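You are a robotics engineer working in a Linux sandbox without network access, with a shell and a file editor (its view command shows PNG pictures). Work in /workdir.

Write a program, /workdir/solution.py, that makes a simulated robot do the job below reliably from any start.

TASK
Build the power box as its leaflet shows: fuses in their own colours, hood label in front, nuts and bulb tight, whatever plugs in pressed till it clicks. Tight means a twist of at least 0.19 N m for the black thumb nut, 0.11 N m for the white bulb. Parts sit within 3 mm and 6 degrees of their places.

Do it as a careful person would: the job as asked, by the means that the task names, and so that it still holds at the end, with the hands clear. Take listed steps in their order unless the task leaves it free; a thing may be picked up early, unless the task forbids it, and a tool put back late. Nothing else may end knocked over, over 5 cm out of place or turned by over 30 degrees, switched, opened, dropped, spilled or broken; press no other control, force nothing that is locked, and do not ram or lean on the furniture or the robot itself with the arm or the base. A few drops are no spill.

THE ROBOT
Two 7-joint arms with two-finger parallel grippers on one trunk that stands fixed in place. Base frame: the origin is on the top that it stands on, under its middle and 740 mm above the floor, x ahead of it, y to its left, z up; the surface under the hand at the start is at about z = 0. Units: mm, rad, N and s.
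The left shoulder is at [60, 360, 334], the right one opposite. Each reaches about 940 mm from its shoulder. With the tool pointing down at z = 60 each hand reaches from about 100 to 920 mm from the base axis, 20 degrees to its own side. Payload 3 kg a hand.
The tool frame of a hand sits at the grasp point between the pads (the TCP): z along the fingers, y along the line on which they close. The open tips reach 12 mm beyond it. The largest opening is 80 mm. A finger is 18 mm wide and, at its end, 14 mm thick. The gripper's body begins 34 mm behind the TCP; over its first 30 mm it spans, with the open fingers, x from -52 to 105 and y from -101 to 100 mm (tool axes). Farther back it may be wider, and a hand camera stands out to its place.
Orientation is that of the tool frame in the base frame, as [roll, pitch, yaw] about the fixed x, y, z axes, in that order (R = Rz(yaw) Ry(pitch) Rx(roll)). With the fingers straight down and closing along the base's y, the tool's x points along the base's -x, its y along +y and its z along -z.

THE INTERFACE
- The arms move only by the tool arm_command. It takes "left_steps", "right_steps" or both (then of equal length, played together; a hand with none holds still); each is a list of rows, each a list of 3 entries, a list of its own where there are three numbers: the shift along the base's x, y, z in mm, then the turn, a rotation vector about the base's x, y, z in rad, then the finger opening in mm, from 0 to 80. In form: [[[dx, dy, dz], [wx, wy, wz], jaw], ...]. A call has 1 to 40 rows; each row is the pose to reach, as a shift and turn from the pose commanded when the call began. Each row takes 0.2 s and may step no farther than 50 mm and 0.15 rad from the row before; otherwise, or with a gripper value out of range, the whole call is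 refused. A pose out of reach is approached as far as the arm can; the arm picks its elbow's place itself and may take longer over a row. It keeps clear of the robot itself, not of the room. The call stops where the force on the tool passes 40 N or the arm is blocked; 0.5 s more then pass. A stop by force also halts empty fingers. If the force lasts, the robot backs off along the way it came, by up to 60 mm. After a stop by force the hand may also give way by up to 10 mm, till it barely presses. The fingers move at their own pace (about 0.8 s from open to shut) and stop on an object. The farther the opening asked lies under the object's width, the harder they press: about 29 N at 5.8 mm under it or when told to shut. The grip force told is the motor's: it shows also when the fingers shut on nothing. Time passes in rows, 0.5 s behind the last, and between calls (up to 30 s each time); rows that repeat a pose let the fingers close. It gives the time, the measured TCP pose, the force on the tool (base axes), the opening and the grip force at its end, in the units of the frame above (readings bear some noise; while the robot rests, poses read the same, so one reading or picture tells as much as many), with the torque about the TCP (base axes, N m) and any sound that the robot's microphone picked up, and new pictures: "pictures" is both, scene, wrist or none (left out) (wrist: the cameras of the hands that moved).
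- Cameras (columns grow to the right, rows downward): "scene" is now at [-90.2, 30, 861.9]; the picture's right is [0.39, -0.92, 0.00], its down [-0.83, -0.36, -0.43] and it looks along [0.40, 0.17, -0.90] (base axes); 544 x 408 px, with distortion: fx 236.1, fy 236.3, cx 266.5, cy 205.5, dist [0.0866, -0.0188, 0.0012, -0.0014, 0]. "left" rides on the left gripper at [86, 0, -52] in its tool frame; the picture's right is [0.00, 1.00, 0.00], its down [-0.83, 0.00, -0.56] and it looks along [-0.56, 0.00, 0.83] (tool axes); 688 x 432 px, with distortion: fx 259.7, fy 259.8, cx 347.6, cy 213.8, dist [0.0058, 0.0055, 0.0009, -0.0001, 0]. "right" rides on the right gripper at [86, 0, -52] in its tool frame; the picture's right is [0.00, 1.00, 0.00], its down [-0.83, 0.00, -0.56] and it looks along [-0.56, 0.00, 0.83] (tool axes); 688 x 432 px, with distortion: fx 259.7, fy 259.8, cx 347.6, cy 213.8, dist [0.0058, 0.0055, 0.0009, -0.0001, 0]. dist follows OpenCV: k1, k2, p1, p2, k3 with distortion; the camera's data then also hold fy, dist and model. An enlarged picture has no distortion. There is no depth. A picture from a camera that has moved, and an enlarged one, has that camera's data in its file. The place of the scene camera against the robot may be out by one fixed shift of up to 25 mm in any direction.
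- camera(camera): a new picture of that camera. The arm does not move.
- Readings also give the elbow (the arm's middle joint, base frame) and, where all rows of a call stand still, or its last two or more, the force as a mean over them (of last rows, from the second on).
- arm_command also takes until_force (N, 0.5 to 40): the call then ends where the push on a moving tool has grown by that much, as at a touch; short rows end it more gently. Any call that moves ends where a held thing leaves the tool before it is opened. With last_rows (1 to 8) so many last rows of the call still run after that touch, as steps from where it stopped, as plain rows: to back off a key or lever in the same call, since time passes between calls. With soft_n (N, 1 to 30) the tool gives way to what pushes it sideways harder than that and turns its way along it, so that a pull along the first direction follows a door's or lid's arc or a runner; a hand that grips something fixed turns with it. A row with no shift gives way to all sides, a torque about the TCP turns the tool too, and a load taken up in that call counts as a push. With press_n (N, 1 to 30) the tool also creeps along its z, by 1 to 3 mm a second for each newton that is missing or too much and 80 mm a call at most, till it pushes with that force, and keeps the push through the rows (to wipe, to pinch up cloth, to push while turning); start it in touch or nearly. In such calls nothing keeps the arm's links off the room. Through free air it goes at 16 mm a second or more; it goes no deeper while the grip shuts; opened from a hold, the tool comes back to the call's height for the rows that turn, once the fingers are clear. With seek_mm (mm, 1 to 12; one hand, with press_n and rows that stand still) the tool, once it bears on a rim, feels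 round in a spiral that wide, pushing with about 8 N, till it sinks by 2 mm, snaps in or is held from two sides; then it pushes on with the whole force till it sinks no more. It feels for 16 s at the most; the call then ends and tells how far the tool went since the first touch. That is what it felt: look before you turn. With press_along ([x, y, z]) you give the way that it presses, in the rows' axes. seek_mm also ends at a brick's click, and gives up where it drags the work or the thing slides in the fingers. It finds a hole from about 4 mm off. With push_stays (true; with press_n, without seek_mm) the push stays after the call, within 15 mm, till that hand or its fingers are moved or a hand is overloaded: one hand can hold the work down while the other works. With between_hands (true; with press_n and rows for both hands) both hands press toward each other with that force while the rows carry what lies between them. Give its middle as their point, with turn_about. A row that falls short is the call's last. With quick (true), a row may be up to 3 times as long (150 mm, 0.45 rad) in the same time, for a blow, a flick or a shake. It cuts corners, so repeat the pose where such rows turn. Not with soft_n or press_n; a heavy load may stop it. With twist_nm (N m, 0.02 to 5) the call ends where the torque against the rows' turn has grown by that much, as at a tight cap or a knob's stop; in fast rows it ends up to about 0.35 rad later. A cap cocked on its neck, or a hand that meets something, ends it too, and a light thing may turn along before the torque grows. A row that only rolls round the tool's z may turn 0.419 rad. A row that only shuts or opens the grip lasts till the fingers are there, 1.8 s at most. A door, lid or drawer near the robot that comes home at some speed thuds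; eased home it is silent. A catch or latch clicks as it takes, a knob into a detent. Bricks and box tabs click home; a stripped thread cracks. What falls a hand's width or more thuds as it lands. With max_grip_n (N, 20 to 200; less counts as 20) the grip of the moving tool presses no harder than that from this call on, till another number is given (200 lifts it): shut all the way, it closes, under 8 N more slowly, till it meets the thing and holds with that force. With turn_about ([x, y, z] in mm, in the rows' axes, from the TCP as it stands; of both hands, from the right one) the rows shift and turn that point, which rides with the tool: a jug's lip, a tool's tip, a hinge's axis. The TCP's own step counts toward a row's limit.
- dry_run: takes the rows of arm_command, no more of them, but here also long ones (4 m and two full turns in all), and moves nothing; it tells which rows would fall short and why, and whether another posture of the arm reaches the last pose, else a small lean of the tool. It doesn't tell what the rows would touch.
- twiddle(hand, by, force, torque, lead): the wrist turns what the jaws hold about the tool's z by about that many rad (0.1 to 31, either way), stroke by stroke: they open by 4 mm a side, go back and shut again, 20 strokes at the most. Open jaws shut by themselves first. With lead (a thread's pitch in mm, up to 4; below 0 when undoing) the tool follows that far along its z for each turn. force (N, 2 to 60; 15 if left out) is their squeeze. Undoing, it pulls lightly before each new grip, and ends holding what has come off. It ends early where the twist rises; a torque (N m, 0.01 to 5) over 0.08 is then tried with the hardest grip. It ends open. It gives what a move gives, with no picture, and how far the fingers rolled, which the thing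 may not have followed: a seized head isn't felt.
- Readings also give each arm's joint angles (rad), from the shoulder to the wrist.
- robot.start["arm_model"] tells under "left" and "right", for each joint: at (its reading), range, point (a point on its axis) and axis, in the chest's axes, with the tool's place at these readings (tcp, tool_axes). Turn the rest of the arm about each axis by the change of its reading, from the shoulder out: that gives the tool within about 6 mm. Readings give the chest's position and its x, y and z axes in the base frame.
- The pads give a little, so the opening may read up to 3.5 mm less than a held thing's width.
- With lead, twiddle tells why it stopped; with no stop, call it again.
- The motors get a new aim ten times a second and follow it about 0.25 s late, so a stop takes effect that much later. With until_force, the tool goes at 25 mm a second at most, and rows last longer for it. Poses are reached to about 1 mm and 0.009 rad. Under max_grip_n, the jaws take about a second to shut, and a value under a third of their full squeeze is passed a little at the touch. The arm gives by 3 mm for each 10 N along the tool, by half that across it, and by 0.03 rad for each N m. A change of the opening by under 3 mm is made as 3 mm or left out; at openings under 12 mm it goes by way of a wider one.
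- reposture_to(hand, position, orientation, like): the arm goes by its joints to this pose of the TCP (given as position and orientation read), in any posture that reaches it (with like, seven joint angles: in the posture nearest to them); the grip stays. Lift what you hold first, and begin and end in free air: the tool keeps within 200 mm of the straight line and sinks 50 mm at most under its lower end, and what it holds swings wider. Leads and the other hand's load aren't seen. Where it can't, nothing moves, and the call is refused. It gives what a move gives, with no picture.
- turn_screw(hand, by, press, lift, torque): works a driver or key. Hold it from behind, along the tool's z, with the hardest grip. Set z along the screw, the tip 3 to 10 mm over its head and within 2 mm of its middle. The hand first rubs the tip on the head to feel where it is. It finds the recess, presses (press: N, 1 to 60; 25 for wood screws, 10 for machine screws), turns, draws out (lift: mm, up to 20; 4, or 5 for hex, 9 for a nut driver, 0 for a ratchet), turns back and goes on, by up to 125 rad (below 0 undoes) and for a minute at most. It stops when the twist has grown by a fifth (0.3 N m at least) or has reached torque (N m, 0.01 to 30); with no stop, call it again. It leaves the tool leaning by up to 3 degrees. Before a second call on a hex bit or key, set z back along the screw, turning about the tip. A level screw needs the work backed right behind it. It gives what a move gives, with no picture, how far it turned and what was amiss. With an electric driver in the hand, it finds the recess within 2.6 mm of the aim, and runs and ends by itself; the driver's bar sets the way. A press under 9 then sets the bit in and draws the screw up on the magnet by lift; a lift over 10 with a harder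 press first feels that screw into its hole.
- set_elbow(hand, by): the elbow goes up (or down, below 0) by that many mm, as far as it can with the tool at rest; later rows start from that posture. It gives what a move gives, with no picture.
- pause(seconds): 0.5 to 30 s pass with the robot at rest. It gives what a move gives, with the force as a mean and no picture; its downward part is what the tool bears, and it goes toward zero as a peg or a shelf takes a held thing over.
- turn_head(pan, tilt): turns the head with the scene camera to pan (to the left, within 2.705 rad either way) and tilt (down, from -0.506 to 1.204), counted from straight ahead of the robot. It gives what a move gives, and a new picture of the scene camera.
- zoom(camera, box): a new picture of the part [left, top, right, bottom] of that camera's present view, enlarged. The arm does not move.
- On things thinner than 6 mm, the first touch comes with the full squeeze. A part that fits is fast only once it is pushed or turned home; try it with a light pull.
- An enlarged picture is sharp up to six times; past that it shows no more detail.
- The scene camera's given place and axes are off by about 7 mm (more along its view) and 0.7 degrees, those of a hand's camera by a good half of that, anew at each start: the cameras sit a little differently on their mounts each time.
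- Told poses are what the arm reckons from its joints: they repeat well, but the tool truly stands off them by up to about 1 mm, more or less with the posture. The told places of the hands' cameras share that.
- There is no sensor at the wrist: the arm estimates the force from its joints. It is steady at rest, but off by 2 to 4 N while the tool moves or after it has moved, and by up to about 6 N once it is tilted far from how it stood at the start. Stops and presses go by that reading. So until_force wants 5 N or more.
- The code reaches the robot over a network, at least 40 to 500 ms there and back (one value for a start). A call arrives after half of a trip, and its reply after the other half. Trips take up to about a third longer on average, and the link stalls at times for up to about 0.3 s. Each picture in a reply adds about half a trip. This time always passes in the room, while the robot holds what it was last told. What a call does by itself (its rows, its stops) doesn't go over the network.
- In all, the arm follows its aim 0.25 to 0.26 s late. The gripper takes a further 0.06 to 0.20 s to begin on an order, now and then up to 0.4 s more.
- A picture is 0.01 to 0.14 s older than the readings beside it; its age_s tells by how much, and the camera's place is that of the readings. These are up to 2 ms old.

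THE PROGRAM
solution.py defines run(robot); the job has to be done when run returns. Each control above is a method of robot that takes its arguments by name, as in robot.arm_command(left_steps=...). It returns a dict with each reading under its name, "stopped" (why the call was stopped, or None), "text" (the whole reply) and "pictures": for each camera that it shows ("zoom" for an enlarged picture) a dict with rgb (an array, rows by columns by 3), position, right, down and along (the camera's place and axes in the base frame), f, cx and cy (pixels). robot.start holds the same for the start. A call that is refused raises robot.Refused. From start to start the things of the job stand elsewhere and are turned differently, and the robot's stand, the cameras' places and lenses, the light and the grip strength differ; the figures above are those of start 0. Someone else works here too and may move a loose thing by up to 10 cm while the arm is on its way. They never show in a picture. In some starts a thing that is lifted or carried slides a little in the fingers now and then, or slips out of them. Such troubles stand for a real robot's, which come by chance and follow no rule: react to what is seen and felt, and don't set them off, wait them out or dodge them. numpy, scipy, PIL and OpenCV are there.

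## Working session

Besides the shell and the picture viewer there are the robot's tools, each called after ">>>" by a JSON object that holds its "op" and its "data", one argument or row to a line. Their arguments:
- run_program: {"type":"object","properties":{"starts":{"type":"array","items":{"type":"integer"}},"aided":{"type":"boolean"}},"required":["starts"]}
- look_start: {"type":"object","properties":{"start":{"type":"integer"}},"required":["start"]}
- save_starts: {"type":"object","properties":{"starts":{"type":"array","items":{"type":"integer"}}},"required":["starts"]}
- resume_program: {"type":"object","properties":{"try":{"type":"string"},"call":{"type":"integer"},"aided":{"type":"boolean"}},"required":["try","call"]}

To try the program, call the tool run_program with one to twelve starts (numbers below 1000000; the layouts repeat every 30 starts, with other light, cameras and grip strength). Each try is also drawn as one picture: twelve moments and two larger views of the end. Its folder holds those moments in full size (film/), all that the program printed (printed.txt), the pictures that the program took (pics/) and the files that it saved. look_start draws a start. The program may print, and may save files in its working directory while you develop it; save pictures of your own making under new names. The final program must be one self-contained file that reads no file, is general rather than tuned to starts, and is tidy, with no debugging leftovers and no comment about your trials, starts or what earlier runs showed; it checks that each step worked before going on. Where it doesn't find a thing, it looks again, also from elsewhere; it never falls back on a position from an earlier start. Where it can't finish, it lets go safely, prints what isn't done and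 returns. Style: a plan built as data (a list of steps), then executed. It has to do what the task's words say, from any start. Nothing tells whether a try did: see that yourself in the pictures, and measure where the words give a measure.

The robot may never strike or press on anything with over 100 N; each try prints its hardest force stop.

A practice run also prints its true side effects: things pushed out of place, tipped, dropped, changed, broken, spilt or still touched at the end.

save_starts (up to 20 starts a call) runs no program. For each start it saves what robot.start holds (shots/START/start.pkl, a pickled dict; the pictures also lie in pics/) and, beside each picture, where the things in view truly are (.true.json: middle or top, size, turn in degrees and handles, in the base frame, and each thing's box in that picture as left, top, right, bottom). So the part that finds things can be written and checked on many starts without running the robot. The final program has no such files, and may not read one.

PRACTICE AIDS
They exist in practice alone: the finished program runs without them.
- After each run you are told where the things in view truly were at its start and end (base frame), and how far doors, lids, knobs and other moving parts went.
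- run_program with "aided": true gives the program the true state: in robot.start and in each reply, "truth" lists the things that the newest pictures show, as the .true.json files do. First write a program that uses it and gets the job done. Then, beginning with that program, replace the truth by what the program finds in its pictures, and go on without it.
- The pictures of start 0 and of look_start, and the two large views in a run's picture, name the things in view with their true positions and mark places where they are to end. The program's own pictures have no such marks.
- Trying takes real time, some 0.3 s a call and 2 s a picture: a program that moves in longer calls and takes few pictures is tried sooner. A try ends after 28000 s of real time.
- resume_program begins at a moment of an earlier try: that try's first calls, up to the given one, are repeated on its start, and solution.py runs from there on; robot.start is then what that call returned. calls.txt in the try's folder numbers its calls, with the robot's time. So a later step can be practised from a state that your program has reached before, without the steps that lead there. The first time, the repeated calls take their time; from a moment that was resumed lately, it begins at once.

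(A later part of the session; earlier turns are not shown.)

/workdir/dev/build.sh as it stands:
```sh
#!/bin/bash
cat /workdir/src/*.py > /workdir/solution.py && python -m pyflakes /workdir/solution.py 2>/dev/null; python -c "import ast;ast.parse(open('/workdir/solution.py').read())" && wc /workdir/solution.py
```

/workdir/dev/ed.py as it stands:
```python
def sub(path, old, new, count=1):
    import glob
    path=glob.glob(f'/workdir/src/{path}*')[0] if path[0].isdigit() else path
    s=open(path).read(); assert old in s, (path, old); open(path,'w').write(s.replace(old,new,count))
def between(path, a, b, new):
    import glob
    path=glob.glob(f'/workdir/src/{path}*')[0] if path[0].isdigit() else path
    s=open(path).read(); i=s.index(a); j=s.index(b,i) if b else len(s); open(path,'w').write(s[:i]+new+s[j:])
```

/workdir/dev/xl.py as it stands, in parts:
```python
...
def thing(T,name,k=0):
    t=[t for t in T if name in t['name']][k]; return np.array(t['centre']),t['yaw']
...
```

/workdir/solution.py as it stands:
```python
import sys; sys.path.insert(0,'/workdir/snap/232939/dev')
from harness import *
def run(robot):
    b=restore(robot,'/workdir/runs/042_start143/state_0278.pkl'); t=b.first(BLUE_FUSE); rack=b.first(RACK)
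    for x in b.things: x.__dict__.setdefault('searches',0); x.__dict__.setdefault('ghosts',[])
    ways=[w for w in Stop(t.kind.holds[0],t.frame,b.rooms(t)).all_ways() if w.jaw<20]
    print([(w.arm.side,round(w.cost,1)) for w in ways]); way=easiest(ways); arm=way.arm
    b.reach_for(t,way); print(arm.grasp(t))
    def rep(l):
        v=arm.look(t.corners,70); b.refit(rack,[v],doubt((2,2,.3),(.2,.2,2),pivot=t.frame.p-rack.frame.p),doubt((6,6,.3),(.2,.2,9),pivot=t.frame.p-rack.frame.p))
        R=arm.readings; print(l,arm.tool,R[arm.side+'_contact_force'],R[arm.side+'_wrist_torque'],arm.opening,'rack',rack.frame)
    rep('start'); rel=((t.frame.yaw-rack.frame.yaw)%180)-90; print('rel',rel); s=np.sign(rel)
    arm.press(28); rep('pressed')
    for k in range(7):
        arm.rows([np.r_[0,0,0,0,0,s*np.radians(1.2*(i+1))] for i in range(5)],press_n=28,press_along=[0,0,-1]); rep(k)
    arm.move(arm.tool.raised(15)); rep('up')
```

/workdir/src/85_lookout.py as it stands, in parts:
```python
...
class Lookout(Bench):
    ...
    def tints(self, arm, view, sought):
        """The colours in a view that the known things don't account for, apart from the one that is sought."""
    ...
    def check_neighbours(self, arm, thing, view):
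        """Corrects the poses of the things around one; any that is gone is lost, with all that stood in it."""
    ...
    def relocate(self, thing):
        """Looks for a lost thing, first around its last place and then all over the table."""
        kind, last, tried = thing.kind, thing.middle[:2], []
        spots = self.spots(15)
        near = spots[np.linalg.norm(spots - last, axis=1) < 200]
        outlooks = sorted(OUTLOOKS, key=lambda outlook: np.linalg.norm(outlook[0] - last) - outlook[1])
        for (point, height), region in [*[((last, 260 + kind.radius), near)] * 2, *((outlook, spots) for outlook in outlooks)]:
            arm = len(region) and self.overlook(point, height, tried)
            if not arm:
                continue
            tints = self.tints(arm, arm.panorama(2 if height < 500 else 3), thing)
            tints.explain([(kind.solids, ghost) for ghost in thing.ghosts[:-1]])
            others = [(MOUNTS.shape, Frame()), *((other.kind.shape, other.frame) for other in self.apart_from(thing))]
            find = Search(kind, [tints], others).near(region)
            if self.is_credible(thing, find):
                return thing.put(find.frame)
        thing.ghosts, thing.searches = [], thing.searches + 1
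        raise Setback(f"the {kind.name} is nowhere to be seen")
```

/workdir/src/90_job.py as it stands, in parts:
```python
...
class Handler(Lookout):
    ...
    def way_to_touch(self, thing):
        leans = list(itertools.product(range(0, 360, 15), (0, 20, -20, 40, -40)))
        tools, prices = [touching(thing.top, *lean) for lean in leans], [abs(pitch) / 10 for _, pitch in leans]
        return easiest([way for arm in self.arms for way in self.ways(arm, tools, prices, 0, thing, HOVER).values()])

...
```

```bash
cd /workdir; python - <<'E'
import sys; sys.path.insert(0,'dev')
from ed import *
sub('85','''                return thing.put(find.frame)
''','''                thing.put(find.frame)
                return self.check_neighbours(arm, thing, tints.view)
''')
sub('90','(0, 20, -20, 40, -40)))','(0, 20, -20, 40, -40, 55, -55)))')
E
cat src/60_room.py
```

```text
# ---------------------------------------------------------------------------
# Keeping clear
# ---------------------------------------------------------------------------

OPEN = 20  # The berth from its own body that the robot's planner asks for.
STEPS = 30 * unit([step for step in itertools.product((0, -1, 1), (0, -1, 1), (1, 0)) if any(step)])


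def finger_skin(opening):
    return np.vstack([f(FINGER_SKIN) for f in finger_frames(opening)])


class Relief:
    """Things as maps of their heights."""

    CORNER, SIZE = np.array([-400, -1000]), (2000, 1400)

    def __init__(self, items):
        self.maps, self.outlines = {}, []
        for kind, frame in items:
            for solid in (s for s in kind.solids if not s.mark):
                rings = frame(solid.rings)
                for layer in zip(rings[:-1], rings[1:]):
                    points = np.vstack(layer)
                    hull = cv2.convexHull(np.round((points[:, :2] - self.CORNER) * 16).astype(np.int32))
                    self.outlines.append((10 * points[:, 2].max(), hull))
        self.outlines.sort(key=lambda outline: outline[0])

    def heights(self, points, margin):
        """The greatest height within `margin` of each point's place."""
        if margin not in self.maps:
            self.maps[margin] = grid = np.zeros(self.SIZE, np.uint16)
            for top, hull in self.outlines:
                cv2.fillConvexPoly(grid, hull, top, shift=4)
                cv2.polylines(grid, [hull], True, top, max(1, int(2 * margin - 1)), shift=4)
        cells = np.clip(points[..., :2] - self.CORNER + 0.5, 0, np.array(self.SIZE[::-1]) - 1).astype(int)
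        return self.maps[margin][cells[..., 1], cells[..., 0]] / 10


@dataclass
class Room:
    """Obstacles: the things' relief, and the robot's tall bodies as rods (end, end, radius)."""
    relief: Relief
    rods: list

    def over(self, points, beside, above):
        return (points[..., 2] - self.relief.heights(points, beside) > above).all(-1)

    def berth(self, points, radii=0):
        """For each set of balls, how far it stays from the rods."""
        gap = np.full(len(points), np.inf)
        for a, b, radius in self.rods:
            offsets, span = points - np.reshape(a, (-1, 1, 3)), np.reshape(np.subtract(b, a), (-1, 3, 1))
            along, square = (offsets @ span)[..., 0], (span * span).sum(1)
            share = np.clip(along / square, 0, 1)
            squares = np.einsum("nij,nij->ni", offsets, offsets) + share * (share * square - 2 * along)
            gap = np.minimum(gap, (np.sqrt(np.abs(squares)) - radii).min(1) - radius)
        return gap

    def hand_berth(self, places, axes):
        return self.berth(placed(HAND_BALLS[:, :3], places, axes), HAND_BALLS[:, 3])

    def arm_berth(self, chain, q):
        """How far the links stay from the rods, and from folding up; minus infinity where they come near a thing."""
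        balls, folding = chain.balls(q), 120 * (chain.high[3] - 0.14 - q[:, 3])
        return np.where(self.over(balls, 62, 62), np.minimum(self.berth(balls[:, 3:], LINK_RADII[3:]), folding), -np.inf)

    def load_berth(self, chain, q, points):
        """How far the points of a load stay from the rods and from the arm's own shoulder; rods are a little too fat for that."""
        return Room(None, self.rods + chain.rods(q)[:3]).berth(np.broadcast_to(points, (len(q), *points.shape[-2:]))) + 10

    def whole_berth(self, chain, q, load):
        tools = chain.forward(q)[:2]
        return np.minimum.reduce([self.arm_berth(chain, q), self.hand_berth(*tools), self.load_berth(chain, q, placed(load[::3], *tools))])

    def fits_load(self, places, axes, opening, load, margin):
        """Whether the hand and the points of its load keep a margin from everything."""
        return self.fits_hand(places, axes, opening, margin, margin) & self.over(placed(load, places, axes), margin, margin)

    def fits_hand(self, places, axes, opening, margin, drop=1.5):
        """Whether the fingers keep `margin` aside and `drop` above everything, and the palm somewhat more."""
        free = self.over(placed(finger_skin(opening), places, axes), margin, drop)
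        free[free] = self.over(placed(PALM_SKIN, places[free], axes[free]), margin + 2, max(drop, margin + 2))
        return free

    def crowding(self, places, axes, opening):
        """A cost for each pose of the hand: nothing with ample room, infinite where it would touch."""
        cost, tight = np.full(len(places), np.inf), tightness(self.hand_berth(places, axes))
        left = np.flatnonzero(np.isfinite(tight))
        for margin, price in ((1.5, 3.0), (4, 1.0), (9, 0.3), (16, 0.0)):
            left = left[self.fits_hand(places[left], axes[left], opening, margin)]
            cost[left] = price
        return cost + tight


def tightness(berth):
    """The cost of coming this near the robot's own body; near the limit the robot has the last word."""
    return np.interp(berth, (-8, 0, 7, 14, 30), (13, 7, 2, 0.6, 0), left=np.inf)


def postures(chain, room, places, axes, rise, load):
    """The least awkward clear posture for each tool pose, from which the tool can also rise, and its cost.

    `load` holds the points of a large part that the tool has at all these poses, if any."""
    best, cost = np.zeros((len(places), 7)), np.full(len(places), np.inf)
    todo = np.flatnonzero(np.linalg.norm(places - chain.shoulder, axis=1) < 960)
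    for swings, relax, enough in (((0,), True, 0.8), ((1, -1), True, 0.8), ((1.9, -1.9), True, 2.5), ((1.5, -1.5), False, 0)):
        if len(todo) == 0:
            break
        index = np.tile(todo, len(swings))
        q = np.vstack([chain.seeds(places[todo], axes[todo], swing) for swing in swings])
        q, good = chain.solve(places[index], axes[index], q, 45, relax)
        berth = room.arm_berth(chain, q)
        good &= chain.margin(q) > 0.08
        if rise and good.any():
            raised = places[index[good]] + rise * Z, axes[index[good]]
            above, reached = chain.solve(*raised, q[good], 12, relax=False)
            berth[good] = np.minimum.reduce([berth[good], room.arm_berth(chain, above), room.hand_berth(*raised) + 6])
            if load is not None:
                berth[good] = np.minimum(berth[good], room.load_berth(chain, above, load + rise * Z))
            good[good] = reached & (chain.margin(above) > 0.05)
        for i, posture, strain in zip(index[good], q[good], (chain.strain(q)[0] + tightness(berth))[good]):
            if strain < cost[i]:
                best[i], cost[i] = posture, strain
        todo = todo[cost[todo] > enough]
    return best, cost


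def swings_clear(chain, room, start, end, opening, load):
    """Whether the arm, with the points of its load, can go straight by its joints between two postures."""
    q = start + np.linspace(0, 1, 5 + int(np.abs(end - start).max() / 0.035))[:, None] * (end - start)
    places, axes, _, _ = chain.forward(q)
    berth = room.whole_berth(chain, q, load)
    gone = np.abs(q - start).max(1), np.abs(q - end).max(1)
    if (berth < np.minimum.reduce([np.full(len(q), OPEN), berth[0] - 2 + 30 * gone[0], berth[-1] - 2 + 30 * gone[1]])).any():
        return False
    return berth.min() > -20 and all(room.fits_load(places[some], axes[some], opening, load, margin).all()
                                     for some, margin in ((slice(None), 4), (np.minimum(*gone) > 0.12, 16)))


def mild_swings(chain, start, end):
    """Postures that cut a swing into parts in which the tool strays little from a straight line."""
    places = chain.forward(start + np.linspace(0, 1, 15)[:, None] * (end - start))[0]
    line = places[0] + np.linspace(0, 1, 15)[:, None] * (places[-1] - places[0])
    if np.linalg.norm(places - line, axis=1).max() < 140 and places[:, 2].min() > line[:, 2].min() - 30:
        return [end]
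    return mild_swings(chain, start, (start + end) / 2) + mild_swings(chain, (start + end) / 2, end)


def climb(chain, room, q, opening, load):
    """The postures by which the tool gets up and into the open without turning, in short steps."""
    def merit(places, q):
        berth = room.whole_berth(chain, q, load)
        return places[:, 2] + 3 * np.minimum(berth - OPEN, 0), berth

    tool, path = chain.pose(q), [q]
    axes, ((best,), (berth,)) = np.tile(tool.R, (len(STEPS), 1, 1)), merit(tool.p[None], q[None])
    while tool.p[2] < 450 and len(path) < 30:
        places = tool.p + STEPS
        q, good = chain.solve(places, axes, np.tile(path[-1], (len(STEPS), 1)), 8, relax=False)
        merits, berths = merit(places, q)
        good &= (chain.margin(q) > min(0.03, chain.margin(path[-1]) - 0.01)) & (berths > min(berth - 1, 12))
        for between in (places[1:], tool.p + STEPS[1:] / 2):
            good[1:] &= room.fits_load(between, axes[1:], opening, load, 4)
        k = np.where(good, merits, -np.inf).argmax()
        if not good[k] or merits[k] < best + 1:
            break
        tool, best, berth = Frame(places[k], tool.R), merits[k], berths[k]
        path.append(q[k])


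def branch_pairs(chain, room, trees, opening, load):
    """Yields pairs of branches, one of each of two trees of postures, while the trees grow toward each other at random."""
    yield from list(zip(*trees))
    rng = np.random.default_rng(0)
    for side in [0, 1] * 300:
        stem, aim = (tree[rng.integers(len(tree))] for tree in (trees[side], trees[1 - side]))
        q = stem[-1] + rng.uniform(0, 0.5) * (aim[-1] - stem[-1]) + rng.normal(0, 0.3, (1, 7))
        if (chain.margin(q) > 0.1 and room.whole_berth(chain, q, load) > OPEN + 5
                and room.fits_load(*chain.forward(q)[:2], opening, load, 30) and swings_clear(chain, room, stem[-1], q[0], opening, load)):
            trees[side].append([*stem, q[0]])
            yield (trees[side][-1], min(trees[1 - side], key=lambda branch: np.abs(branch[-1] - q).sum()))[::1 - 2 * side]


def find_route(chain, room, start, end, opening, load):
    """A route between two postures: the tool's places on the way up, postures to swing through, and places on the way down.

    Each branch that leads out from an end begins with the number of climbing steps before it."""
    def first_open(side, level):
        return min([len(paths[side]) - 1, *np.flatnonzero(is_open[side] & (places[side][:, 2] > level))])

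    paths = [climb(chain, room, q, opening, load) for q in (start, end)]
    places, is_open = [chain.forward(path)[0] for path in paths], [room.whole_berth(chain, path, load) >= OPEN for path in paths]
    steps = sorted({(first_open(0, level), first_open(1, level)) for level in range(0, 480, 30)})
    trees = [[[k, path[k]] for k in counts] for path, counts in zip(paths, zip(*steps))]
    for (i, *out), (j, *back) in branch_pairs(chain, room, trees, opening, load):
        if swings_clear(chain, room, out[-1], back[-1], opening, load):
            corners = out + back[::-1]
            for k in range(len(corners) - 2, 0, -1):
                if swings_clear(chain, room, corners[k - 1], corners[k + 1], opening, load):
                    del corners[k]
            return places[0][1:i + 1], [q for leg in zip(corners, corners[1:]) for q in mild_swings(chain, *leg)], places[1][j::-1]


# ---------------------------------------------------------------------------
# Choosing grasps
# ---------------------------------------------------------------------------

JAW_ROOM = 6
HOVER = 50
HAND_OVER = 7


def possible_holds(kind, slanted):
    """Yields (tool frame within the part's, opening, price) for the holds from above, and those at a slant if asked."""
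    for rank, grip in enumerate(kind.grips):
        stations = [(0, 0, grip.height, 0, 0.0)] + [
            (pitch, roll, height, depth, 3 + abs(pitch) / 60 + abs(roll) / 40 + 0.3 * k + depth / 10)
            for pitch in np.arange(-172.5, 181, 7.5) for roll in grip.rolls
            for k, height in enumerate(grip.slanted) for depth in grip.depths if slanted]
        for (pitch, roll, height, depth, price), flip in itertools.product(stations, (0, 180)[:1 + kind.symmetry % 2]):
            R = about(Z, grip.across + 90 + flip) @ about(Y, 180 + pitch) @ about(Z, roll)
            hold = Frame(height * Z - depth * R[:, 2], R)
            area = (kind.shape.gaps(hold(PAD + (grip.width / 2 - 1) * Y)) < 0).sum() if price else np.inf
            if area > 6 and PALM.gaps(hold.inv(kind.skin)).min() > 3 and kind.shape.gaps(hold(finger_skin(grip.width + 3))).min() > 1:
                yield hold, grip.width + JAW_ROOM, price + 1.2 * rank + 40 / area


class Holds:
    """Holds on a kind of part, each with all those that differ from it only by the part's symmetry.

    Within such a family, one hold may end a transfer that another one began."""

    def __init__(self, kind, holds):
        frames, jaws, prices = zip(*holds)
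        self.kind, self.price = kind, np.array(prices)
        self.places, self.axes = stacked([spin @ hold for hold in frames for spin in kind.spins])
        self.family = np.arange(len(self.places)) // kind.symmetry
        self.jaw = np.array(jaws)[self.family]

    def frame(self, index):
        return Frame(self.places[index], self.axes[index])


@dataclass
class Way:
    """A pose of one arm's tool, with the posture for it and the opening of the jaws."""
    cost: float
    arm: "Arm"
    tool: Frame
    q: np.ndarray
    jaw: float

    @property
    def effort(self):
        """Its cost with that of getting there."""
        return self.cost + 0.05 * np.abs(self.q - self.arm.q).max() + 0.3 * self.arm.parked


def easiest(ways):
    return min(ways, key=lambda way: way.effort, default=None)


def ways_to(arm, room, places, axes, jaws, costs, rise, load=None):
    """A way for each of the tool poses that the arm can take and rise from, by the pose's index."""
    index = np.flatnonzero(np.isfinite(costs))
    ways = {}
    for i, q, strain in zip(index, *postures(arm.chain, room, places[index], axes[index], rise, load)):
        if np.isfinite(strain):
            tool = Frame(places[i], axes[i])
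            ways[i] = Way(costs[i] + strain + arm.reluctance(tool), arm, tool, q, np.broadcast_to(jaws, len(costs))[i])
    return ways


class Stop:
    """A part at one pose, and the holds that each arm can take on it there."""

    def __init__(self, holds, frame, rooms, rise=HOVER):
        kind, frame = holds.kind, holds.kind.plain(frame)
        self.holds, self.rooms, self.rise = holds, rooms, rise
        self.places, self.axes = frame(holds.places), frame.R @ holds.axes
        self.load = frame(kind.skin[::5]) if kind.radius > 60 else None
        usable = (np.abs(self.axes[:, 2, 1]) < (0.17 if kind.symmetry == ROUND else 0.6)) & (self.axes[:, 2, 2] < -0.2)
        self.costs, self.solved = {}, {arm: {} for arm in rooms}
        for arm, room in rooms.items():
            self.costs[arm] = cost = np.full(len(usable), np.inf)
            near = usable & (np.linalg.norm(self.places - arm.chain.shoulder, axis=1) < 960)
            for jaw in np.unique(holds.jaw[near]):
                some = near & (holds.jaw == jaw)
                cost[some] = room.crowding(self.places[some], self.axes[some], jaw)
            eyes = self.places[near] + self.axes[near] @ arm.camera.p + 25 * Z
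            cost[near] += ~room.over(np.linspace(frame(kind.middle), eyes, 12, axis=1)[:, 2:], 1.5, 0)
            cost += 1 + self.axes[:, 2, 2] + kind.radius / 50 * np.maximum(0, -self.axes[:, 2, 0] - 0.3)

    def family_costs(self, arm):
        return self.costs[arm].reshape(len(self.holds.price), -1).min(1)

    def ways(self, arm, families):
        """For each of these families the ways in which the arm can take one of its holds."""
        solved, new = self.solved[arm], [f for f in families if f not in self.solved[arm]]
        costs = np.where(np.isin(self.holds.family, new), self.costs[arm], np.inf)
        solved.update({f: [] for f in new})
        for i, way in ways_to(arm, self.rooms[arm], self.places, self.axes, self.holds.jaw, costs, self.rise, self.load).items():
            solved[self.holds.family[i]].append(way)
        return [solved[f] for f in families]

    def all_ways(self):
        return [way for arm in self.rooms for ways in self.ways(arm, range(len(self.holds.price))) for way in ways]


def stops(kind, frame, rooms, rise=HOVER):
    """The stops at a pose by level, made when first needed: 0 with the holds from above, 1 with all holds."""
    return cache(lambda level: Stop(kind.holds[level], frame, rooms, rise))


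@dataclass
class Transfer:
    cost: float = np.inf
    take: Way = None
    leave: Way = None


def best_transfer(starts, ends, bound=np.inf):
    """The cheapest transfer between the stops at two poses, if it costs less than the bound."""
    best = Transfer()
    for level in (0, 1):
        if level and min(best.cost, bound) < 4:
            break
        start, end = starts(level), ends(level)
        for arm in start.rooms:
            floor = start.holds.price + start.family_costs(arm) + end.family_costs(arm)
            order = np.argsort(floor)[:np.isfinite(floor).sum()]
            for families in np.split(order, range(24, len(order), 24)):
                if len(families) == 0 or floor[families[0]] > min(best.cost, bound) - 0.5:
                    break
                for f, takes, leaves in zip(families, start.ways(arm, families), end.ways(arm, families)):
                    for take, leave in itertools.product(takes, leaves):
                        cost = start.holds.price[f] + take.effort + leave.cost + 0.1 * np.abs(take.q - leave.q).max()
                        if cost < min(best.cost, bound):
                            best = Transfer(cost, take, leave)
    return best


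def hands_clear(tools, jaws):
    """Whether two hands clear each other, holding or just opened, and as either one draws back."""
    for (first, second), (jaw, other) in zip(itertools.permutations(tools), itertools.permutations(jaws)):
        relative = first.inv @ second
        points = relative(np.vstack([finger_skin(other), finger_skin(other - JAW_ROOM), PALM_SKIN]))
        for shift in (0, *(back * way for back in (12, 30, 60) for way in (Z, -relative.R[:, 2]))):
            fingers = (FINGER.gaps(f.inv(points + shift)).min() for f in finger_frames(jaw) + finger_frames(jaw - JAW_ROOM))
            if any(gap < 2.5 for gap in fingers) or PALM.gaps(points + shift).min() < 8:
                return False
    return True


def exchanges(holds, costs, end, taker):
    """Yields, the cheaper ones first, pairs of holds by which a part can be handed to an arm that leaves it at a stop.

    Each comes as its cost, the indices of the giver's and the taker's hold, and the taker's way to the stop."""
    onward = (end.holds.price + end.family_costs(taker))[end.holds.family]
    first, second = np.flatnonzero(np.isfinite(costs)), np.flatnonzero(np.isfinite(onward))
    facing = holds.axes[first, :, 2] @ end.holds.axes[second, :, 2].T
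    floor = np.where(facing < -0.17, costs[first, None] + onward[second] + 2 * (1 + facing), np.inf).ravel()
    variety = np.random.default_rng(len(taker.failures)).uniform(0, 3, floor.shape)
    for k in np.argsort(floor + variety)[:min(500, np.isfinite(floor).sum())]:
        i, j = first[k // len(second)], second[k % len(second)]
        if hands_clear((holds.frame(i), end.holds.frame(j)), (holds.jaw[i], end.holds.jaw[j])):
            leave = easiest(*end.ways(taker, [end.holds.family[j]]))
            if leave:
                yield HAND_OVER + end.holds.price[end.holds.family[j]] + leave.cost, i, j, leave


def best_exchange(start, end):
    """A cheap transfer between two stops in which the part changes hands."""
    best, holds = Transfer(), start.holds
    for giver, taker in itertools.permutations(start.rooms):
        for cost, i, _, leave in itertools.islice(exchanges(holds, holds.price[holds.family] + start.costs[giver], end, taker), 12):
            take = easiest(*start.ways(giver, [holds.family[i]]))
            if take and cost + holds.price[holds.family[i]] + take.effort < best.cost:
                best = Transfer(cost + holds.price[holds.family[i]] + take.effort, take, leave)
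    return best
```

```bash
cd /workdir; dev/build.sh; awk 'length>140{print FILENAME": "FNR": "length}' src/*.py; rm -rf src_056; cp -r src src_056; cp solution.py dev/solution_056.py
```

```text
  2567  15341 130255 /workdir/solution.py
```

>>> {"op": "run_program", "data": {
  "starts": [300,301,302,303,304,305,306,307,308,309]
}}

```text
start 300: the program ran to its end; ended at 1137 s after 800 calls; force stops 0; side effects: none; picture: runs/056_start300/film.png
truly, at the start (base frame, mm): power box chassis middle [252.0, 179.0, 51.0], turned -95.0 degrees; large blue cell middle [94.0, 80.0, 34.0], turned -170.0 degrees; large blue cell middle [262.0, -22.0, 34.0], turned 94.0 degrees; large blue cell middle [249.0, -90.0, 34.0], turned 104.0 degrees; large blue cell middle [538.0, -120.0, 34.0], turned 176.0 degrees; large blue cell middle [84.0, -116.0, 34.0], turned -70.0 degrees; large blue cell middle [542.0, -62.0, 34.0], turned 120.0 degrees; contact plate middle [421.0, 328.0, 9.0], turned -102.0 degrees; red fuse middle [395.0, 30.0, 25.0], turned -90.0 degrees; blue fuse middle [395.0, -30.0, 25.0], turned -90.0 degrees; yellow relay middle [437.0, 187.0, 20.0], turned 88.0 degrees; charger board middle [395.0, -139.0, 34.0], turned -90.0 degrees; black thumb nut middle [388.0, 158.0, 8.0], turned -121.0 degrees; black thumb nut middle [456.0, 141.0, 8.0], turned 101.0 degrees; orange hood middle [387.0, 592.0, 68.0], turned 128.0 degrees; red isolator plug middle [395.0, -190.0, 27.0], turned -90.0 degrees
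truly, at the end (base frame, mm): power box chassis middle [252.0, 179.0, 51.0], turned -95.0 degrees; large blue cell middle [282.0, 217.0, 48.0], turned 29.0 degrees; large blue cell middle [229.0, 221.0, 48.0], turned 170.0 degrees; contact plate middle [256.0, 219.0, 91.0], turned -96.0 degrees; black thumb nut middle [249.0, 147.0, 95.0], turned 111.0 degrees; orange hood middle [252.0, 179.0, 82.0], turned -95.0 degrees; red isolator plug middle [243.0, 88.0, 142.0], turned 68.0 degrees; white bulb middle [261.0, 271.0, 155.0], turned -35.0 degrees; power box leaflet middle [601.0, 204.0, 133.0], turned -92.0 degrees
done: cell 1 into its well
cell 2 into its well: the cell slipped out of the fingers
done: cell 2 into its well
done: cell 3 into its well
done: cell 4 into its well
done: cell 5 into its well
done: cell 6 into its well
done: red fuse into the red holder
done: blue fuse into the blue holder
done: relay into its socket
done: charger board into its slot
contact plate over the studs: the contact plate isn't where it was
done: contact plate over the studs
done: thumb nut 1 onto its stud
done: thumb nut 2 onto its stud
hood on, label in front: the hood slipped out of the fingers
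done: hood on, label in front
plug into MAIN: the plug slipped out of the fingers
done: plug into MAIN
done: bulb into LAMP

start 301: the program ran to its end; ended at 1569 s after 1082 calls; force stops 0; side effects: none; picture: runs/056_start301/film.png
truly, at the start (base frame, mm): power box chassis middle [216.0, -108.0, 51.0], turned -119.0 degrees; large blue cell middle [537.0, -439.0, 34.0], turned 174.0 degrees; large blue cell middle [302.0, -327.0, 34.0], turned -110.0 degrees; large blue cell middle [587.0, -523.0, 34.0], turned 139.0 degrees; large blue cell middle [421.0, -642.0, 34.0], turned 78.0 degrees; contact plate middle [434.0, -21.0, 9.0], turned -95.0 degrees; red fuse middle [435.0, -311.0, 25.0], turned -91.0 degrees; blue fuse middle [434.0, -371.0, 25.0], turned -91.0 degrees; yellow relay middle [302.0, -486.0, 20.0], turned -111.0 degrees; charger board middle [432.0, -480.0, 34.0], turned -91.0 degrees; black thumb nut middle [466.0, -160.0, 8.0], turned -93.0 degrees; black thumb nut middle [408.0, -210.0, 8.0], turned -172.0 degrees; orange hood middle [307.0, 267.0, 68.0], turned -129.0 degrees; red isolator plug middle [449.0, -595.0, 12.0], turned -7.0 degrees; white bulb middle [346.0, -564.0, 33.0], turned 72.0 degrees; power box leaflet middle [650.0, -114.0, 133.0], turned -86.0 degrees
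truly, at the end (base frame, mm): power box chassis middle [215.0, -108.0, 51.0], turned -119.0 degrees; orange hood middle [215.0, -108.0, 82.0], turned -119.0 degrees; red isolator plug middle [171.0, -189.0, 142.0], turned 50.0 degrees; white bulb middle [260.0, -28.0, 155.0], turned 133.0 degrees; power box leaflet middle [650.0, -114.0, 133.0], turned -86.0 degrees
done: cell 1 into its well
cell 2 into its well: the cell slipped out of the fingers
done: cell 2 into its well
done: cell 3 into its well
done: cell 4 into its well
done: cell 5 into its well
done: cell 6 into its well
done: red fuse into the red holder
done: blue fuse into the blue holder
relay into its socket: the relay is turned otherwise than was thought
done: relay into its socket
charger board into its slot: the way in isn't as planned
done: charger board into its slot
done: contact plate over the studs
done: thumb nut 1 onto its stud
thumb nut 2 onto its stud: the thumb nut doesn't sit as it should
thumb nut 2 onto its stud: the thumb nut doesn't sit as it should
done: thumb nut 2 onto its stud
done: hood on, label in front
plug into MAIN: the way in isn't as planned
done: plug into MAIN
bulb into LAMP: the bulb doesn't sit as it should
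done: bulb into LAMP

start 302: the program ran to its end; ended at 2077 s after 1250 calls; force stops 1, the hardest at 40 N; side effects: none; picture: runs/056_start302/film.png
truly, at the start (base frame, mm): power box chassis middle [302.0, 302.0, 51.0], turned 88.0 degrees; large blue cell middle [149.0, 168.0, 34.0], turned 0.0 degrees; large blue cell middle [640.0, -3.0, 34.0], turned -102.0 degrees; large blue cell middle [89.0, 86.0, 34.0], turned 32.0 degrees; large blue cell middle [365.0, 100.0, 34.0], turned 74.0 degrees; large blue cell middle [222.0, -145.0, 34.0], turned 168.0 degrees; large blue cell middle [237.0, 78.0, 34.0], turned 76.0 degrees; contact plate middle [460.0, 348.0, 9.0], turned 105.0 degrees; red fuse middle [500.0, 198.0, 5.0], turned -18.0 degrees; blue fuse middle [445.0, 20.0, 25.0], turned -90.0 degrees; yellow relay middle [375.0, -4.0, 20.0], turned -19.0 degrees; charger board middle [445.0, -89.0, 34.0], turned -90.0 degrees; black thumb nut middle [420.0, 219.0, 8.0], turned -72.0 degrees; black thumb nut middle [495.0, 160.0, 8.0], turned -87.0 degrees; orange hood middle [208.0, 616.0, 68.0], turned 158.0 degrees; red isolator plug middle [443.0, -220.0, 21.0], turned 138.0 degrees
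truly, at the end (base frame, mm): power box chassis middle [303.0, 302.0, 51.0], turned 88.0 degrees; large blue cell middle [329.0, 301.0, 48.0], turned -76.0 degrees; large blue cell middle [326.0, 221.0, 48.0], turned 78.0 degrees; contact plate middle [302.0, 262.0, 91.0], turned -92.0 degrees; red fuse middle [347.0, 378.0, 35.0], turned -92.0 degrees; blue fuse middle [263.0, 382.0, 35.0], turned -92.0 degrees; yellow relay middle [305.0, 380.0, 38.0], turned -92.0 degrees; black thumb nut middle [299.0, 190.0, 95.0], turned -121.0 degrees; black thumb nut middle [304.0, 334.0, 95.0], turned -122.0 degrees; orange hood middle [303.0, 302.0, 82.0], turned 88.0 degrees; red isolator plug middle [306.0, 394.0, 142.0], turned -80.0 degrees; white bulb middle [299.0, 210.0, 155.0], turned 149.0 degrees; wooden fuse holder middle [445.0, -30.0, 10.0], turned -90.0 degrees; power box leaflet middle [653.0, 258.0, 133.0], turned -90.0 degrees
done: cell 1 into its well
done: cell 2 into its well
done: cell 3 into its well
done: cell 4 into its well
done: cell 5 into its well
done: cell 6 into its well
red fuse into the red holder: the red fuse lies otherwise than was thought
red fuse into the red holder: the red fuse lies otherwise than was thought
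done: red fuse into the red holder
done: blue fuse into the blue holder
relay into its socket: the arm didn't get where it was sent
done: relay into its socket
done: charger board into its slot
contact plate over the studs: the chassis isn't where it was
contact plate over the studs: the way in isn't as planned
contact plate over the studs: the contact plate slipped out of the fingers
done: contact plate over the studs
done: thumb nut 1 onto its stud
thumb nut 2 onto its stud: the thumb nut slipped out of the fingers
done: thumb nut 2 onto its stud
done: hood on, label in front
done: plug into MAIN
done: bulb into LAMP

start 303: the program ran to its end; ended at 1459 s after 991 calls; force stops 1, the hardest at 40 N; side effects: none; picture: runs/056_start303/film.png
truly, at the start (base frame, mm): power box chassis middle [257.0, 284.0, 51.0], turned -91.0 degrees; large blue cell middle [267.0, -86.0, 34.0], turned 149.0 degrees; large blue cell middle [107.0, 225.0, 34.0], turned -55.0 degrees; large blue cell middle [182.0, -90.0, 34.0], turned 34.0 degrees; large blue cell middle [89.0, 138.0, 34.0], turned 67.0 degrees; large blue cell middle [244.0, 20.0, 34.0], turned -126.0 degrees; large blue cell middle [484.0, -161.0, 34.0], turned -37.0 degrees; contact plate middle [409.0, 333.0, 9.0], turned -87.0 degrees; red fuse middle [395.0, 80.0, 25.0], turned -90.0 degrees; blue fuse middle [396.0, -39.0, 25.0], turned 125.0 degrees; yellow relay middle [520.0, -33.0, 20.0], turned -126.0 degrees; charger board middle [395.0, -89.0, 34.0], turned -90.0 degrees; black thumb nut middle [402.0, 207.0, 8.0], turned -99.0 degrees; black thumb nut middle [300.0, 52.0, 8.0], turned -94.0 degrees; orange hood middle [243.0, 630.0, 68.0], turned 153.0 degrees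; red isolator plug middle [395.0, -140.0, 27.0], turned -90.0 degrees
truly, at the end (base frame, mm): power box chassis middle [257.0, 284.0, 51.0], turned -91.0 degrees; contact plate middle [257.0, 324.0, 91.0], turned 90.0 degrees; red fuse middle [214.0, 206.0, 35.0], turned -91.0 degrees; yellow relay middle [256.0, 207.0, 38.0], turned -91.0 degrees; black thumb nut middle [259.0, 396.0, 95.0], turned -111.0 degrees; orange hood middle [257.0, 284.0, 82.0], turned -91.0 degrees; red isolator plug middle [256.0, 192.0, 142.0], turned -51.0 degrees; white bulb middle [258.0, 376.0, 155.0], turned 179.0 degrees; power box leaflet middle [581.0, 315.0, 133.0], turned -90.0 degrees
cell 1 into its well: the arm didn't get where it was sent
done: cell 1 into its well
done: cell 2 into its well
done: cell 3 into its well
done: cell 4 into its well
done: cell 5 into its well
done: cell 6 into its well
done: red fuse into the red holder
done: blue fuse into the blue holder
relay into its socket: the relay is turned otherwise than was thought
done: relay into its socket
done: charger board into its slot
done: contact plate over the studs
thumb nut 1 onto its stud: the thumb nut doesn't sit as it should
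done: thumb nut 1 onto its stud
done: thumb nut 2 onto its stud
hood on, label in front: the arm didn't get where it was sent
done: hood on, label in front
done: plug into MAIN
bulb into LAMP: the bulb lies otherwise than was thought
bulb into LAMP: the bulb lies otherwise than was thought
done: bulb into LAMP

start 304: the program ran to its end; ended at 1298 s after 901 calls; force stops 0; side effects: none; picture: runs/056_start304/film.png
truly, at the start (base frame, mm): power box chassis middle [305.0, 250.0, 51.0], turned -90.0 degrees; large blue cell middle [170.0, 254.0, 34.0], turned 58.0 degrees; large blue cell middle [158.0, -39.0, 34.0], turned -2.0 degrees; large blue cell middle [503.0, -257.0, 34.0], turned 132.0 degrees; large blue cell middle [177.0, 183.0, 34.0], turned 99.0 degrees; large blue cell middle [138.0, 17.0, 34.0], turned -114.0 degrees; large blue cell middle [206.0, -94.0, 34.0], turned -32.0 degrees; contact plate middle [455.0, 419.0, 9.0], turned 104.0 degrees; red fuse middle [457.0, 95.0, 25.0], turned -91.0 degrees; blue fuse middle [456.0, -35.0, 26.0], turned -18.0 degrees; yellow relay middle [543.0, 22.0, 14.0], turned 47.0 degrees; charger board middle [455.0, -73.0, 34.0], turned -91.0 degrees; black thumb nut middle [458.0, 274.0, 8.0], turned -99.0 degrees; black thumb nut middle [422.0, 171.0, 8.0], turned -110.0 degrees; orange hood middle [280.0, 590.0, 68.0], turned -100.0 degrees; red isolator plug middle [381.0, -106.0, 21.0], turned 11.0 degrees
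truly, at the end (base frame, mm): power box chassis middle [305.0, 250.0, 51.0], turned -90.0 degrees; contact plate middle [305.0, 291.0, 91.0], turned 90.0 degrees; yellow relay middle [305.0, 173.0, 38.0], turned 90.0 degrees; orange hood middle [305.0, 250.0, 82.0], turned -90.0 degrees; red isolator plug middle [305.0, 158.0, 142.0], turned -4.0 degrees; white bulb middle [305.0, 342.0, 155.0], turned -64.0 degrees; power box leaflet middle [629.0, 295.0, 133.0], turned -90.0 degrees
done: cell 1 into its well
done: cell 2 into its well
done: cell 3 into its well
done: cell 4 into its well
done: cell 5 into its well
done: cell 6 into its well
done: red fuse into the red holder
blue fuse into the blue holder: the blue fuse lies otherwise than was thought
blue fuse into the blue holder: the blue fuse lies otherwise than was thought
done: blue fuse into the blue holder
relay into its socket: the rack isn't where it was
done: relay into its socket
done: charger board into its slot
done: contact plate over the studs
done: thumb nut 1 onto its stud
done: thumb nut 2 onto its stud
done: hood on, label in front
plug into MAIN: the plug lies otherwise than was thought
done: plug into MAIN
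done: bulb into LAMP

start 305: the program ran to its end; ended at 1162 s after 641 calls; force stops 0; side effects: none; picture: runs/056_start305/film.png
truly, at the start (base frame, mm): power box chassis middle [147.0, -34.0, 51.0], turned 93.0 degrees; large blue cell middle [276.0, -81.0, 34.0], turned -177.0 degrees; large blue cell middle [301.0, -662.0, 34.0], turned 160.0 degrees; large blue cell middle [274.0, -421.0, 34.0], turned -156.0 degrees; large blue cell middle [358.0, -427.0, 34.0], turned 104.0 degrees; contact plate middle [415.0, -34.0, 9.0], turned -82.0 degrees; red fuse middle [473.0, -366.0, 25.0], turned -94.0 degrees; blue fuse middle [469.0, -425.0, 25.0], turned -94.0 degrees; yellow relay middle [290.0, -311.0, 20.0], turned 159.0 degrees; charger board middle [462.0, -534.0, 34.0], turned -94.0 degrees; black thumb nut middle [358.0, -229.0, 8.0], turned -73.0 degrees; black thumb nut middle [336.0, -184.0, 8.0], turned -92.0 degrees; orange hood middle [414.0, 166.0, 68.0], turned 0.0 degrees; red isolator plug middle [459.0, -585.0, 27.0], turned -94.0 degrees; white bulb middle [361.0, -596.0, 33.0], turned -145.0 degrees; power box leaflet middle [644.0, -192.0, 133.0], turned -88.0 degrees
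truly, at the end (base frame, mm): power box chassis middle [147.0, -34.0, 51.0], turned 93.0 degrees; large blue cell middle [178.0, -112.0, 48.0], turned 161.0 degrees; large blue cell middle [173.0, -33.0, 48.0], turned -119.0 degrees; large blue cell middle [175.0, -73.0, 48.0], turned -66.0 degrees; large blue cell middle [122.0, -35.0, 48.0], turned -14.0 degrees; large blue cell middle [124.0, -76.0, 48.0], turned 62.0 degrees; large blue cell middle [126.0, -116.0, 48.0], turned 2.0 degrees; contact plate middle [415.0, -34.0, 9.0], turned -82.0 degrees; red fuse middle [185.0, 45.0, 35.0], turned -87.0 degrees; blue fuse middle [101.0, 42.0, 35.0], turned 93.0 degrees; yellow relay middle [151.0, -315.0, 14.0], turned 131.0 degrees; charger board middle [462.0, -534.0, 34.0], turned -93.0 degrees; black thumb nut middle [358.0, -229.0, 8.0], turned -73.0 degrees; black thumb nut middle [336.0, -184.0, 8.0], turned -92.0 degrees; orange hood middle [414.0, 166.0, 68.0], turned 0.0 degrees; red isolator plug middle [459.0, -585.0, 27.0], turned -93.0 degrees
 2 into its well
done: cell 3 into its well
cell 4 into its well: the cell slipped out of the fingers
cell 4 into its well: the cell slipped out of the fingers
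done: cell 4 into its well
done: cell 5 into its well
done: cell 6 into its well
done: red fuse into the red holder
done: blue fuse into the blue holder
relay into its socket: the relay slipped out of the fingers
relay into its socket: the relay is out of reach
relay into its socket: the relay is out of reach
relay into its socket: the relay is out of reach
relay into its socket: the relay is out of reach
relay into its socket: the relay is out of reach
relay into its socket: the relay is out of reach
relay into its socket: the relay is out of reach
relay into its socket: the relay is out of reach
relay into its socket: the relay is out of reach
relay into its socket: the relay is out of reach
relay into its socket: the relay is out of reach
relay into its socket: the relay is out of reach
relay into its socket: the relay is out of reach
relay into its socket: the relay is out of reach
relay into its socket: the relay is out of reach
relay into its socket: the relay is out of reach
relay into its socket: the relay is out of reach
relay into its socket: the relay is out of reach
relay into its socket: the relay is out of reach
relay into its socket: the relay is out of reach
relay into its socket: the relay is out of reach
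relay into its socket: the relay is out of reach
relay into its socket: the relay is out of reach
relay into its socket: the relay is out of reach
relay into its socket: the relay is out of reach
relay into its socket: the relay is out of reach
relay into its socket: the relay is out of reach
relay into its socket: the relay is out of reach
relay into its socket: the relay is out of reach
relay into its socket: the relay is out of reach
relay into its socket: the relay is out of reach
relay into its socket: the relay is out of reach
relay into its socket: the relay is out of reach
relay into its socket: the relay is out of reach
relay into its socket: the relay is out of reach
relay into its socket: the relay is out of reach
relay into its socket: the relay is out of reach
relay into its socket: the relay is out of reach
NOT DONE: relay into its socket
NOT DONE: charger board into its slot
NOT DONE: contact plate over the studs
NOT DONE: thumb nut 1 onto its stud
NOT DONE: thumb nut 2 onto its stud
NOT DONE: hood on, label in front
NOT DONE: plug into MAIN
NOT DONE: bulb into LAMP

start 306: the program ran to its end; ended at 1326 s after 859 calls; force stops 0; side effects: none; picture: runs/056_start306/film.png
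truly, at the start (base frame, mm): power box chassis middle [312.0, 78.0, 51.0], turned -92.0 degrees; large blue cell middle [166.0, 91.0, 34.0], turned 48.0 degrees; large blue cell middle [136.0, -79.0, 34.0], turned 129.0 degrees; large blue cell middle [109.0, -218.0, 34.0], turned 75.0 degrees; large blue cell middle [49.0, -115.0, 34.0], turned 56.0 degrees; large blue cell middle [517.0, -337.0, 34.0], turned -159.0 degrees; large blue cell middle [283.0, -196.0, 34.0], turned 116.0 degrees; contact plate middle [460.0, 248.0, 9.0], turned -89.0 degrees; red fuse middle [469.0, -6.0, 25.0], turned -93.0 degrees; blue fuse middle [465.0, -66.0, 25.0], turned -93.0 degrees; yellow relay middle [551.0, -159.0, 20.0], turned -132.0 degrees; charger board middle [459.0, -174.0, 34.0], turned -93.0 degrees; black thumb nut middle [434.0, 107.0, 8.0], turned -42.0 degrees; black thumb nut middle [454.0, 56.0, 8.0], turned -81.0 degrees; orange hood middle [273.0, 470.0, 68.0], turned -86.0 degrees; red isolator plug middle [456.0, -225.0, 27.0], turned -93.0 degrees
truly, at the end (base frame, mm): power box chassis middle [312.0, 78.0, 51.0], turned -92.0 degrees; large blue cell middle [339.0, 157.0, 48.0], turned -152.0 degrees; contact plate middle [314.0, 118.0, 91.0], turned 88.0 degrees; red fuse middle [268.0, 2.0, 35.0], turned -92.0 degrees; blue fuse middle [352.0, -2.0, 35.0], turned 88.0 degrees; yellow relay middle [310.0, 0.0, 38.0], turned -92.0 degrees; charger board middle [309.0, -41.0, 43.0], turned -92.0 degrees; black thumb nut middle [311.0, 46.0, 95.0], turned -89.0 degrees; black thumb nut middle [315.0, 190.0, 95.0], turned -102.0 degrees; orange hood middle [312.0, 78.0, 82.0], turned -91.0 degrees; red isolator plug middle [310.0, -14.0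, 142.0], turned -86.0 degrees; white bulb middle [314.0, 170.0, 155.0], turned -30.0 degrees; power box leaflet middle [624.0, 223.0, 133.0], turned -92.0 degrees; wooden fuse holder middle [462.0, -115.0, 10.0], turned -93.0 degrees
done: cell 1 into its well
done: cell 2 into its well
done: cell 3 into its well
done: cell 4 into its well
done: cell 5 into its well
done: cell 6 into its well
done: red fuse into the red holder
done: blue fuse into the blue holder
relay into its socket: the relay is turned otherwise than was thought
done: relay into its socket
done: charger board into its slot
contact plate over the studs: the contact plate isn't where it was
done: contact plate over the studs
thumb nut 1 onto its stud: the thumb nut isn't where it was
done: thumb nut 1 onto its stud
done: thumb nut 2 onto its stud
done: hood on, label in front
done: plug into MAIN
done: bulb into LAMP

start 307: the program ran to its end; ended at 1175 s after 861 calls; force stops 0; side effects: none; picture: runs/056_start307/film.png
truly, at the start (base frame, mm): power box chassis middle [170.0, -103.0, 51.0], turned -85.0 degrees; large blue cell middle [611.0, -408.0, 34.0], turned 142.0 degrees; large blue cell middle [287.0, -546.0, 34.0], turned 95.0 degrees; large blue cell middle [387.0, -600.0, 34.0], turned -30.0 degrees; large blue cell middle [332.0, -201.0, 34.0], turned -165.0 degrees; large blue cell middle [234.0, -320.0, 34.0], turned -60.0 degrees; contact plate middle [351.0, -36.0, 9.0], turned 83.0 degrees; red fuse middle [451.0, -247.0, 25.0], turned -90.0 degrees; blue fuse middle [451.0, -307.0, 25.0], turned -90.0 degrees; yellow relay middle [297.0, -303.0, 20.0], turned 53.0 degrees; charger board middle [451.0, -415.0, 34.0], turned -90.0 degrees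; black thumb nut middle [435.0, 57.0, 8.0], turned -129.0 degrees; black thumb nut middle [455.0, -23.0, 8.0], turned 36.0 degrees; orange hood middle [335.0, 275.0, 68.0], turned -128.0 degrees; red isolator plug middle [451.0, -467.0, 27.0], turned -90.0 degrees; white bulb middle [275.0, -431.0, 39.0], turned -124.0 degrees
truly, at the end (base frame, mm): power box chassis middle [172.0, -104.0, 51.0], turned -85.0 degrees; large blue cell middle [195.0, -62.0, 48.0], turned -33.0 degrees; red fuse middle [136.0, -184.0, 35.0], turned -85.0 degrees; blue fuse middle [220.0, -179.0, 35.0], turned 95.0 degrees; charger board middle [181.0, -222.0, 43.0], turned -85.0 degrees; black thumb nut middle [162.0, 8.0, 95.0], turned 12.0 degrees; black thumb nut middle [174.0, -136.0, 95.0], turned -70.0 degrees; orange hood middle [172.0, -104.0, 82.0], turned -85.0 degrees; red isolator plug middle [179.0, -195.0, 142.0], turned -51.0 degrees; white bulb middle [164.0, -12.0, 155.0], turned 146.0 degrees
done: cell 1 into its well
done: cell 2 into its well
done: cell 3 into its well
done: cell 4 into its well
done: cell 5 into its well
done: cell 6 into its well
done: red fuse into the red holder
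done: blue fuse into the blue holder
done: relay into its socket
done: charger board into its slot
done: contact plate over the studs
done: thumb nut 1 onto its stud
done: thumb nut 2 onto its stud
done: hood on, label in front
done: plug into MAIN
done: bulb into LAMP

start 308: the program ran to its end; ended at 1349 s after 931 calls; force stops 0; side effects: none; picture: runs/056_start308/film.png
truly, at the start (base frame, mm): power box chassis middle [206.0, 177.0, 51.0], turned 16.0 degrees; large blue cell middle [310.0, -47.0, 34.0], turned 177.0 degrees; large blue cell middle [505.0, 69.0, 34.0], turned 52.0 degrees; large blue cell middle [560.0, -164.0, 34.0], turned 35.0 degrees; large blue cell middle [133.0, -35.0, 34.0], turned -14.0 degrees; large blue cell middle [607.0, -246.0, 34.0], turned -82.0 degrees; large blue cell middle [352.0, -124.0, 34.0], turned -16.0 degrees; contact plate middle [452.0, 271.0, 9.0], turned -87.0 degrees; red fuse middle [446.0, -18.0, 25.0], turned -90.0 degrees; blue fuse middle [446.0, -78.0, 25.0], turned -90.0 degrees; yellow relay middle [340.0, -339.0, 20.0], turned 75.0 degrees; charger board middle [446.0, -186.0, 34.0], turned -90.0 degrees; black thumb nut middle [398.0, 89.0, 8.0], turned -92.0 degrees; black thumb nut middle [445.0, 140.0, 8.0], turned -60.0 degrees; orange hood middle [315.0, 505.0, 68.0], turned 90.0 degrees; red isolator plug middle [446.0, -238.0, 27.0], turned -90.0 degrees
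truly, at the end (base frame, mm): large blue cell middle [161.0, 192.0, 48.0], turned -116.0 degrees; large blue cell middle [214.0, 152.0, 48.0], turned 140.0 degrees; large blue cell middle [199.0, 203.0, 48.0], turned 173.0 degrees; contact plate middle [168.0, 166.0, 91.0], turned 16.0 degrees; red fuse middle [293.0, 158.0, 35.0], turned 16.0 degrees; blue fuse middle [270.0, 239.0, 35.0], turned -164.0 degrees; charger board middle [321.0, 209.0, 43.0], turned 16.0 degrees; black thumb nut middle [98.0, 147.0, 95.0], turned 17.0 degrees; black thumb nut middle [237.0, 186.0, 95.0], turned -95.0 degrees; orange hood middle [206.0, 177.0, 82.0], turned 16.0 degrees; white bulb middle [118.0, 152.0, 155.0], turned -76.0 degrees
done: cell 1 into its well
done: cell 2 into its well
done: cell 3 into its well
done: cell 4 into its well
done: cell 5 into its well
done: cell 6 into its well
done: red fuse into the red holder
blue fuse into the blue holder: the blue fuse had shifted in the fingers
done: blue fuse into the blue holder
done: relay into its socket
done: charger board into its slot
done: contact plate over the studs
done: thumb nut 1 onto its stud
done: thumb nut 2 onto its stud
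hood on, label in front: the hood slipped out of the fingers
done: hood on, label in front
done: plug into MAIN
done: bulb into LAMP

start 309: the program ran to its end; ended at 1210 s after 806 calls; force stops 1, the hardest at 40 N; side effects: none; picture: runs/056_start309/film.png
truly, at the start (base frame, mm): power box chassis middle [236.0, 118.0, 51.0], turned -86.0 degrees; large blue cell middle [115.0, 47.0, 34.0], turned 84.0 degrees; large blue cell middle [138.0, -144.0, 34.0], turned 81.0 degrees; large blue cell middle [339.0, -258.0, 34.0], turned 157.0 degrees; large blue cell middle [162.0, -212.0, 34.0], turned -7.0 degrees; large blue cell middle [392.0, -462.0, 34.0], turned -3.0 degrees; large blue cell middle [276.0, -188.0, 34.0], turned -61.0 degrees; contact plate middle [426.0, 171.0, 9.0], turned -68.0 degrees; red fuse middle [467.0, -101.0, 25.0], turned -92.0 degrees; blue fuse middle [464.0, -161.0, 25.0], turned -92.0 degrees; yellow relay middle [271.0, -116.0, 20.0], turned 164.0 degrees; charger board middle [460.0, -270.0, 34.0], turned -92.0 degrees; black thumb nut middle [470.0, 44.0, 8.0], turned -118.0 degrees; black thumb nut middle [421.0, -15.0, 8.0], turned -115.0 degrees; orange hood middle [396.0, 469.0, 68.0], turned -103.0 degrees; red isolator plug middle [346.0, -386.0, 21.0], turned -88.0 degrees
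truly, at the end (base frame, mm): power box chassis middle [237.0, 118.0, 51.0], turned -86.0 degrees; orange hood middle [237.0, 118.0, 82.0], turned -86.0 degrees; red isolator plug middle [243.0, 26.0, 142.0], turned -75.0 degrees; white bulb middle [230.0, 210.0, 155.0], turned -151.0 degrees
done: cell 1 into its well
done: cell 2 into its well
done: cell 3 into its well
done: cell 4 into its well
done: cell 5 into its well
done: cell 6 into its well
done: red fuse into the red holder
done: blue fuse into the blue holder
done: relay into its socket
done: charger board into its slot
done: contact plate over the studs
done: thumb nut 1 onto its stud
done: thumb nut 2 onto its stud
done: hood on, label in front
done: plug into MAIN
done: bulb into LAMP
```

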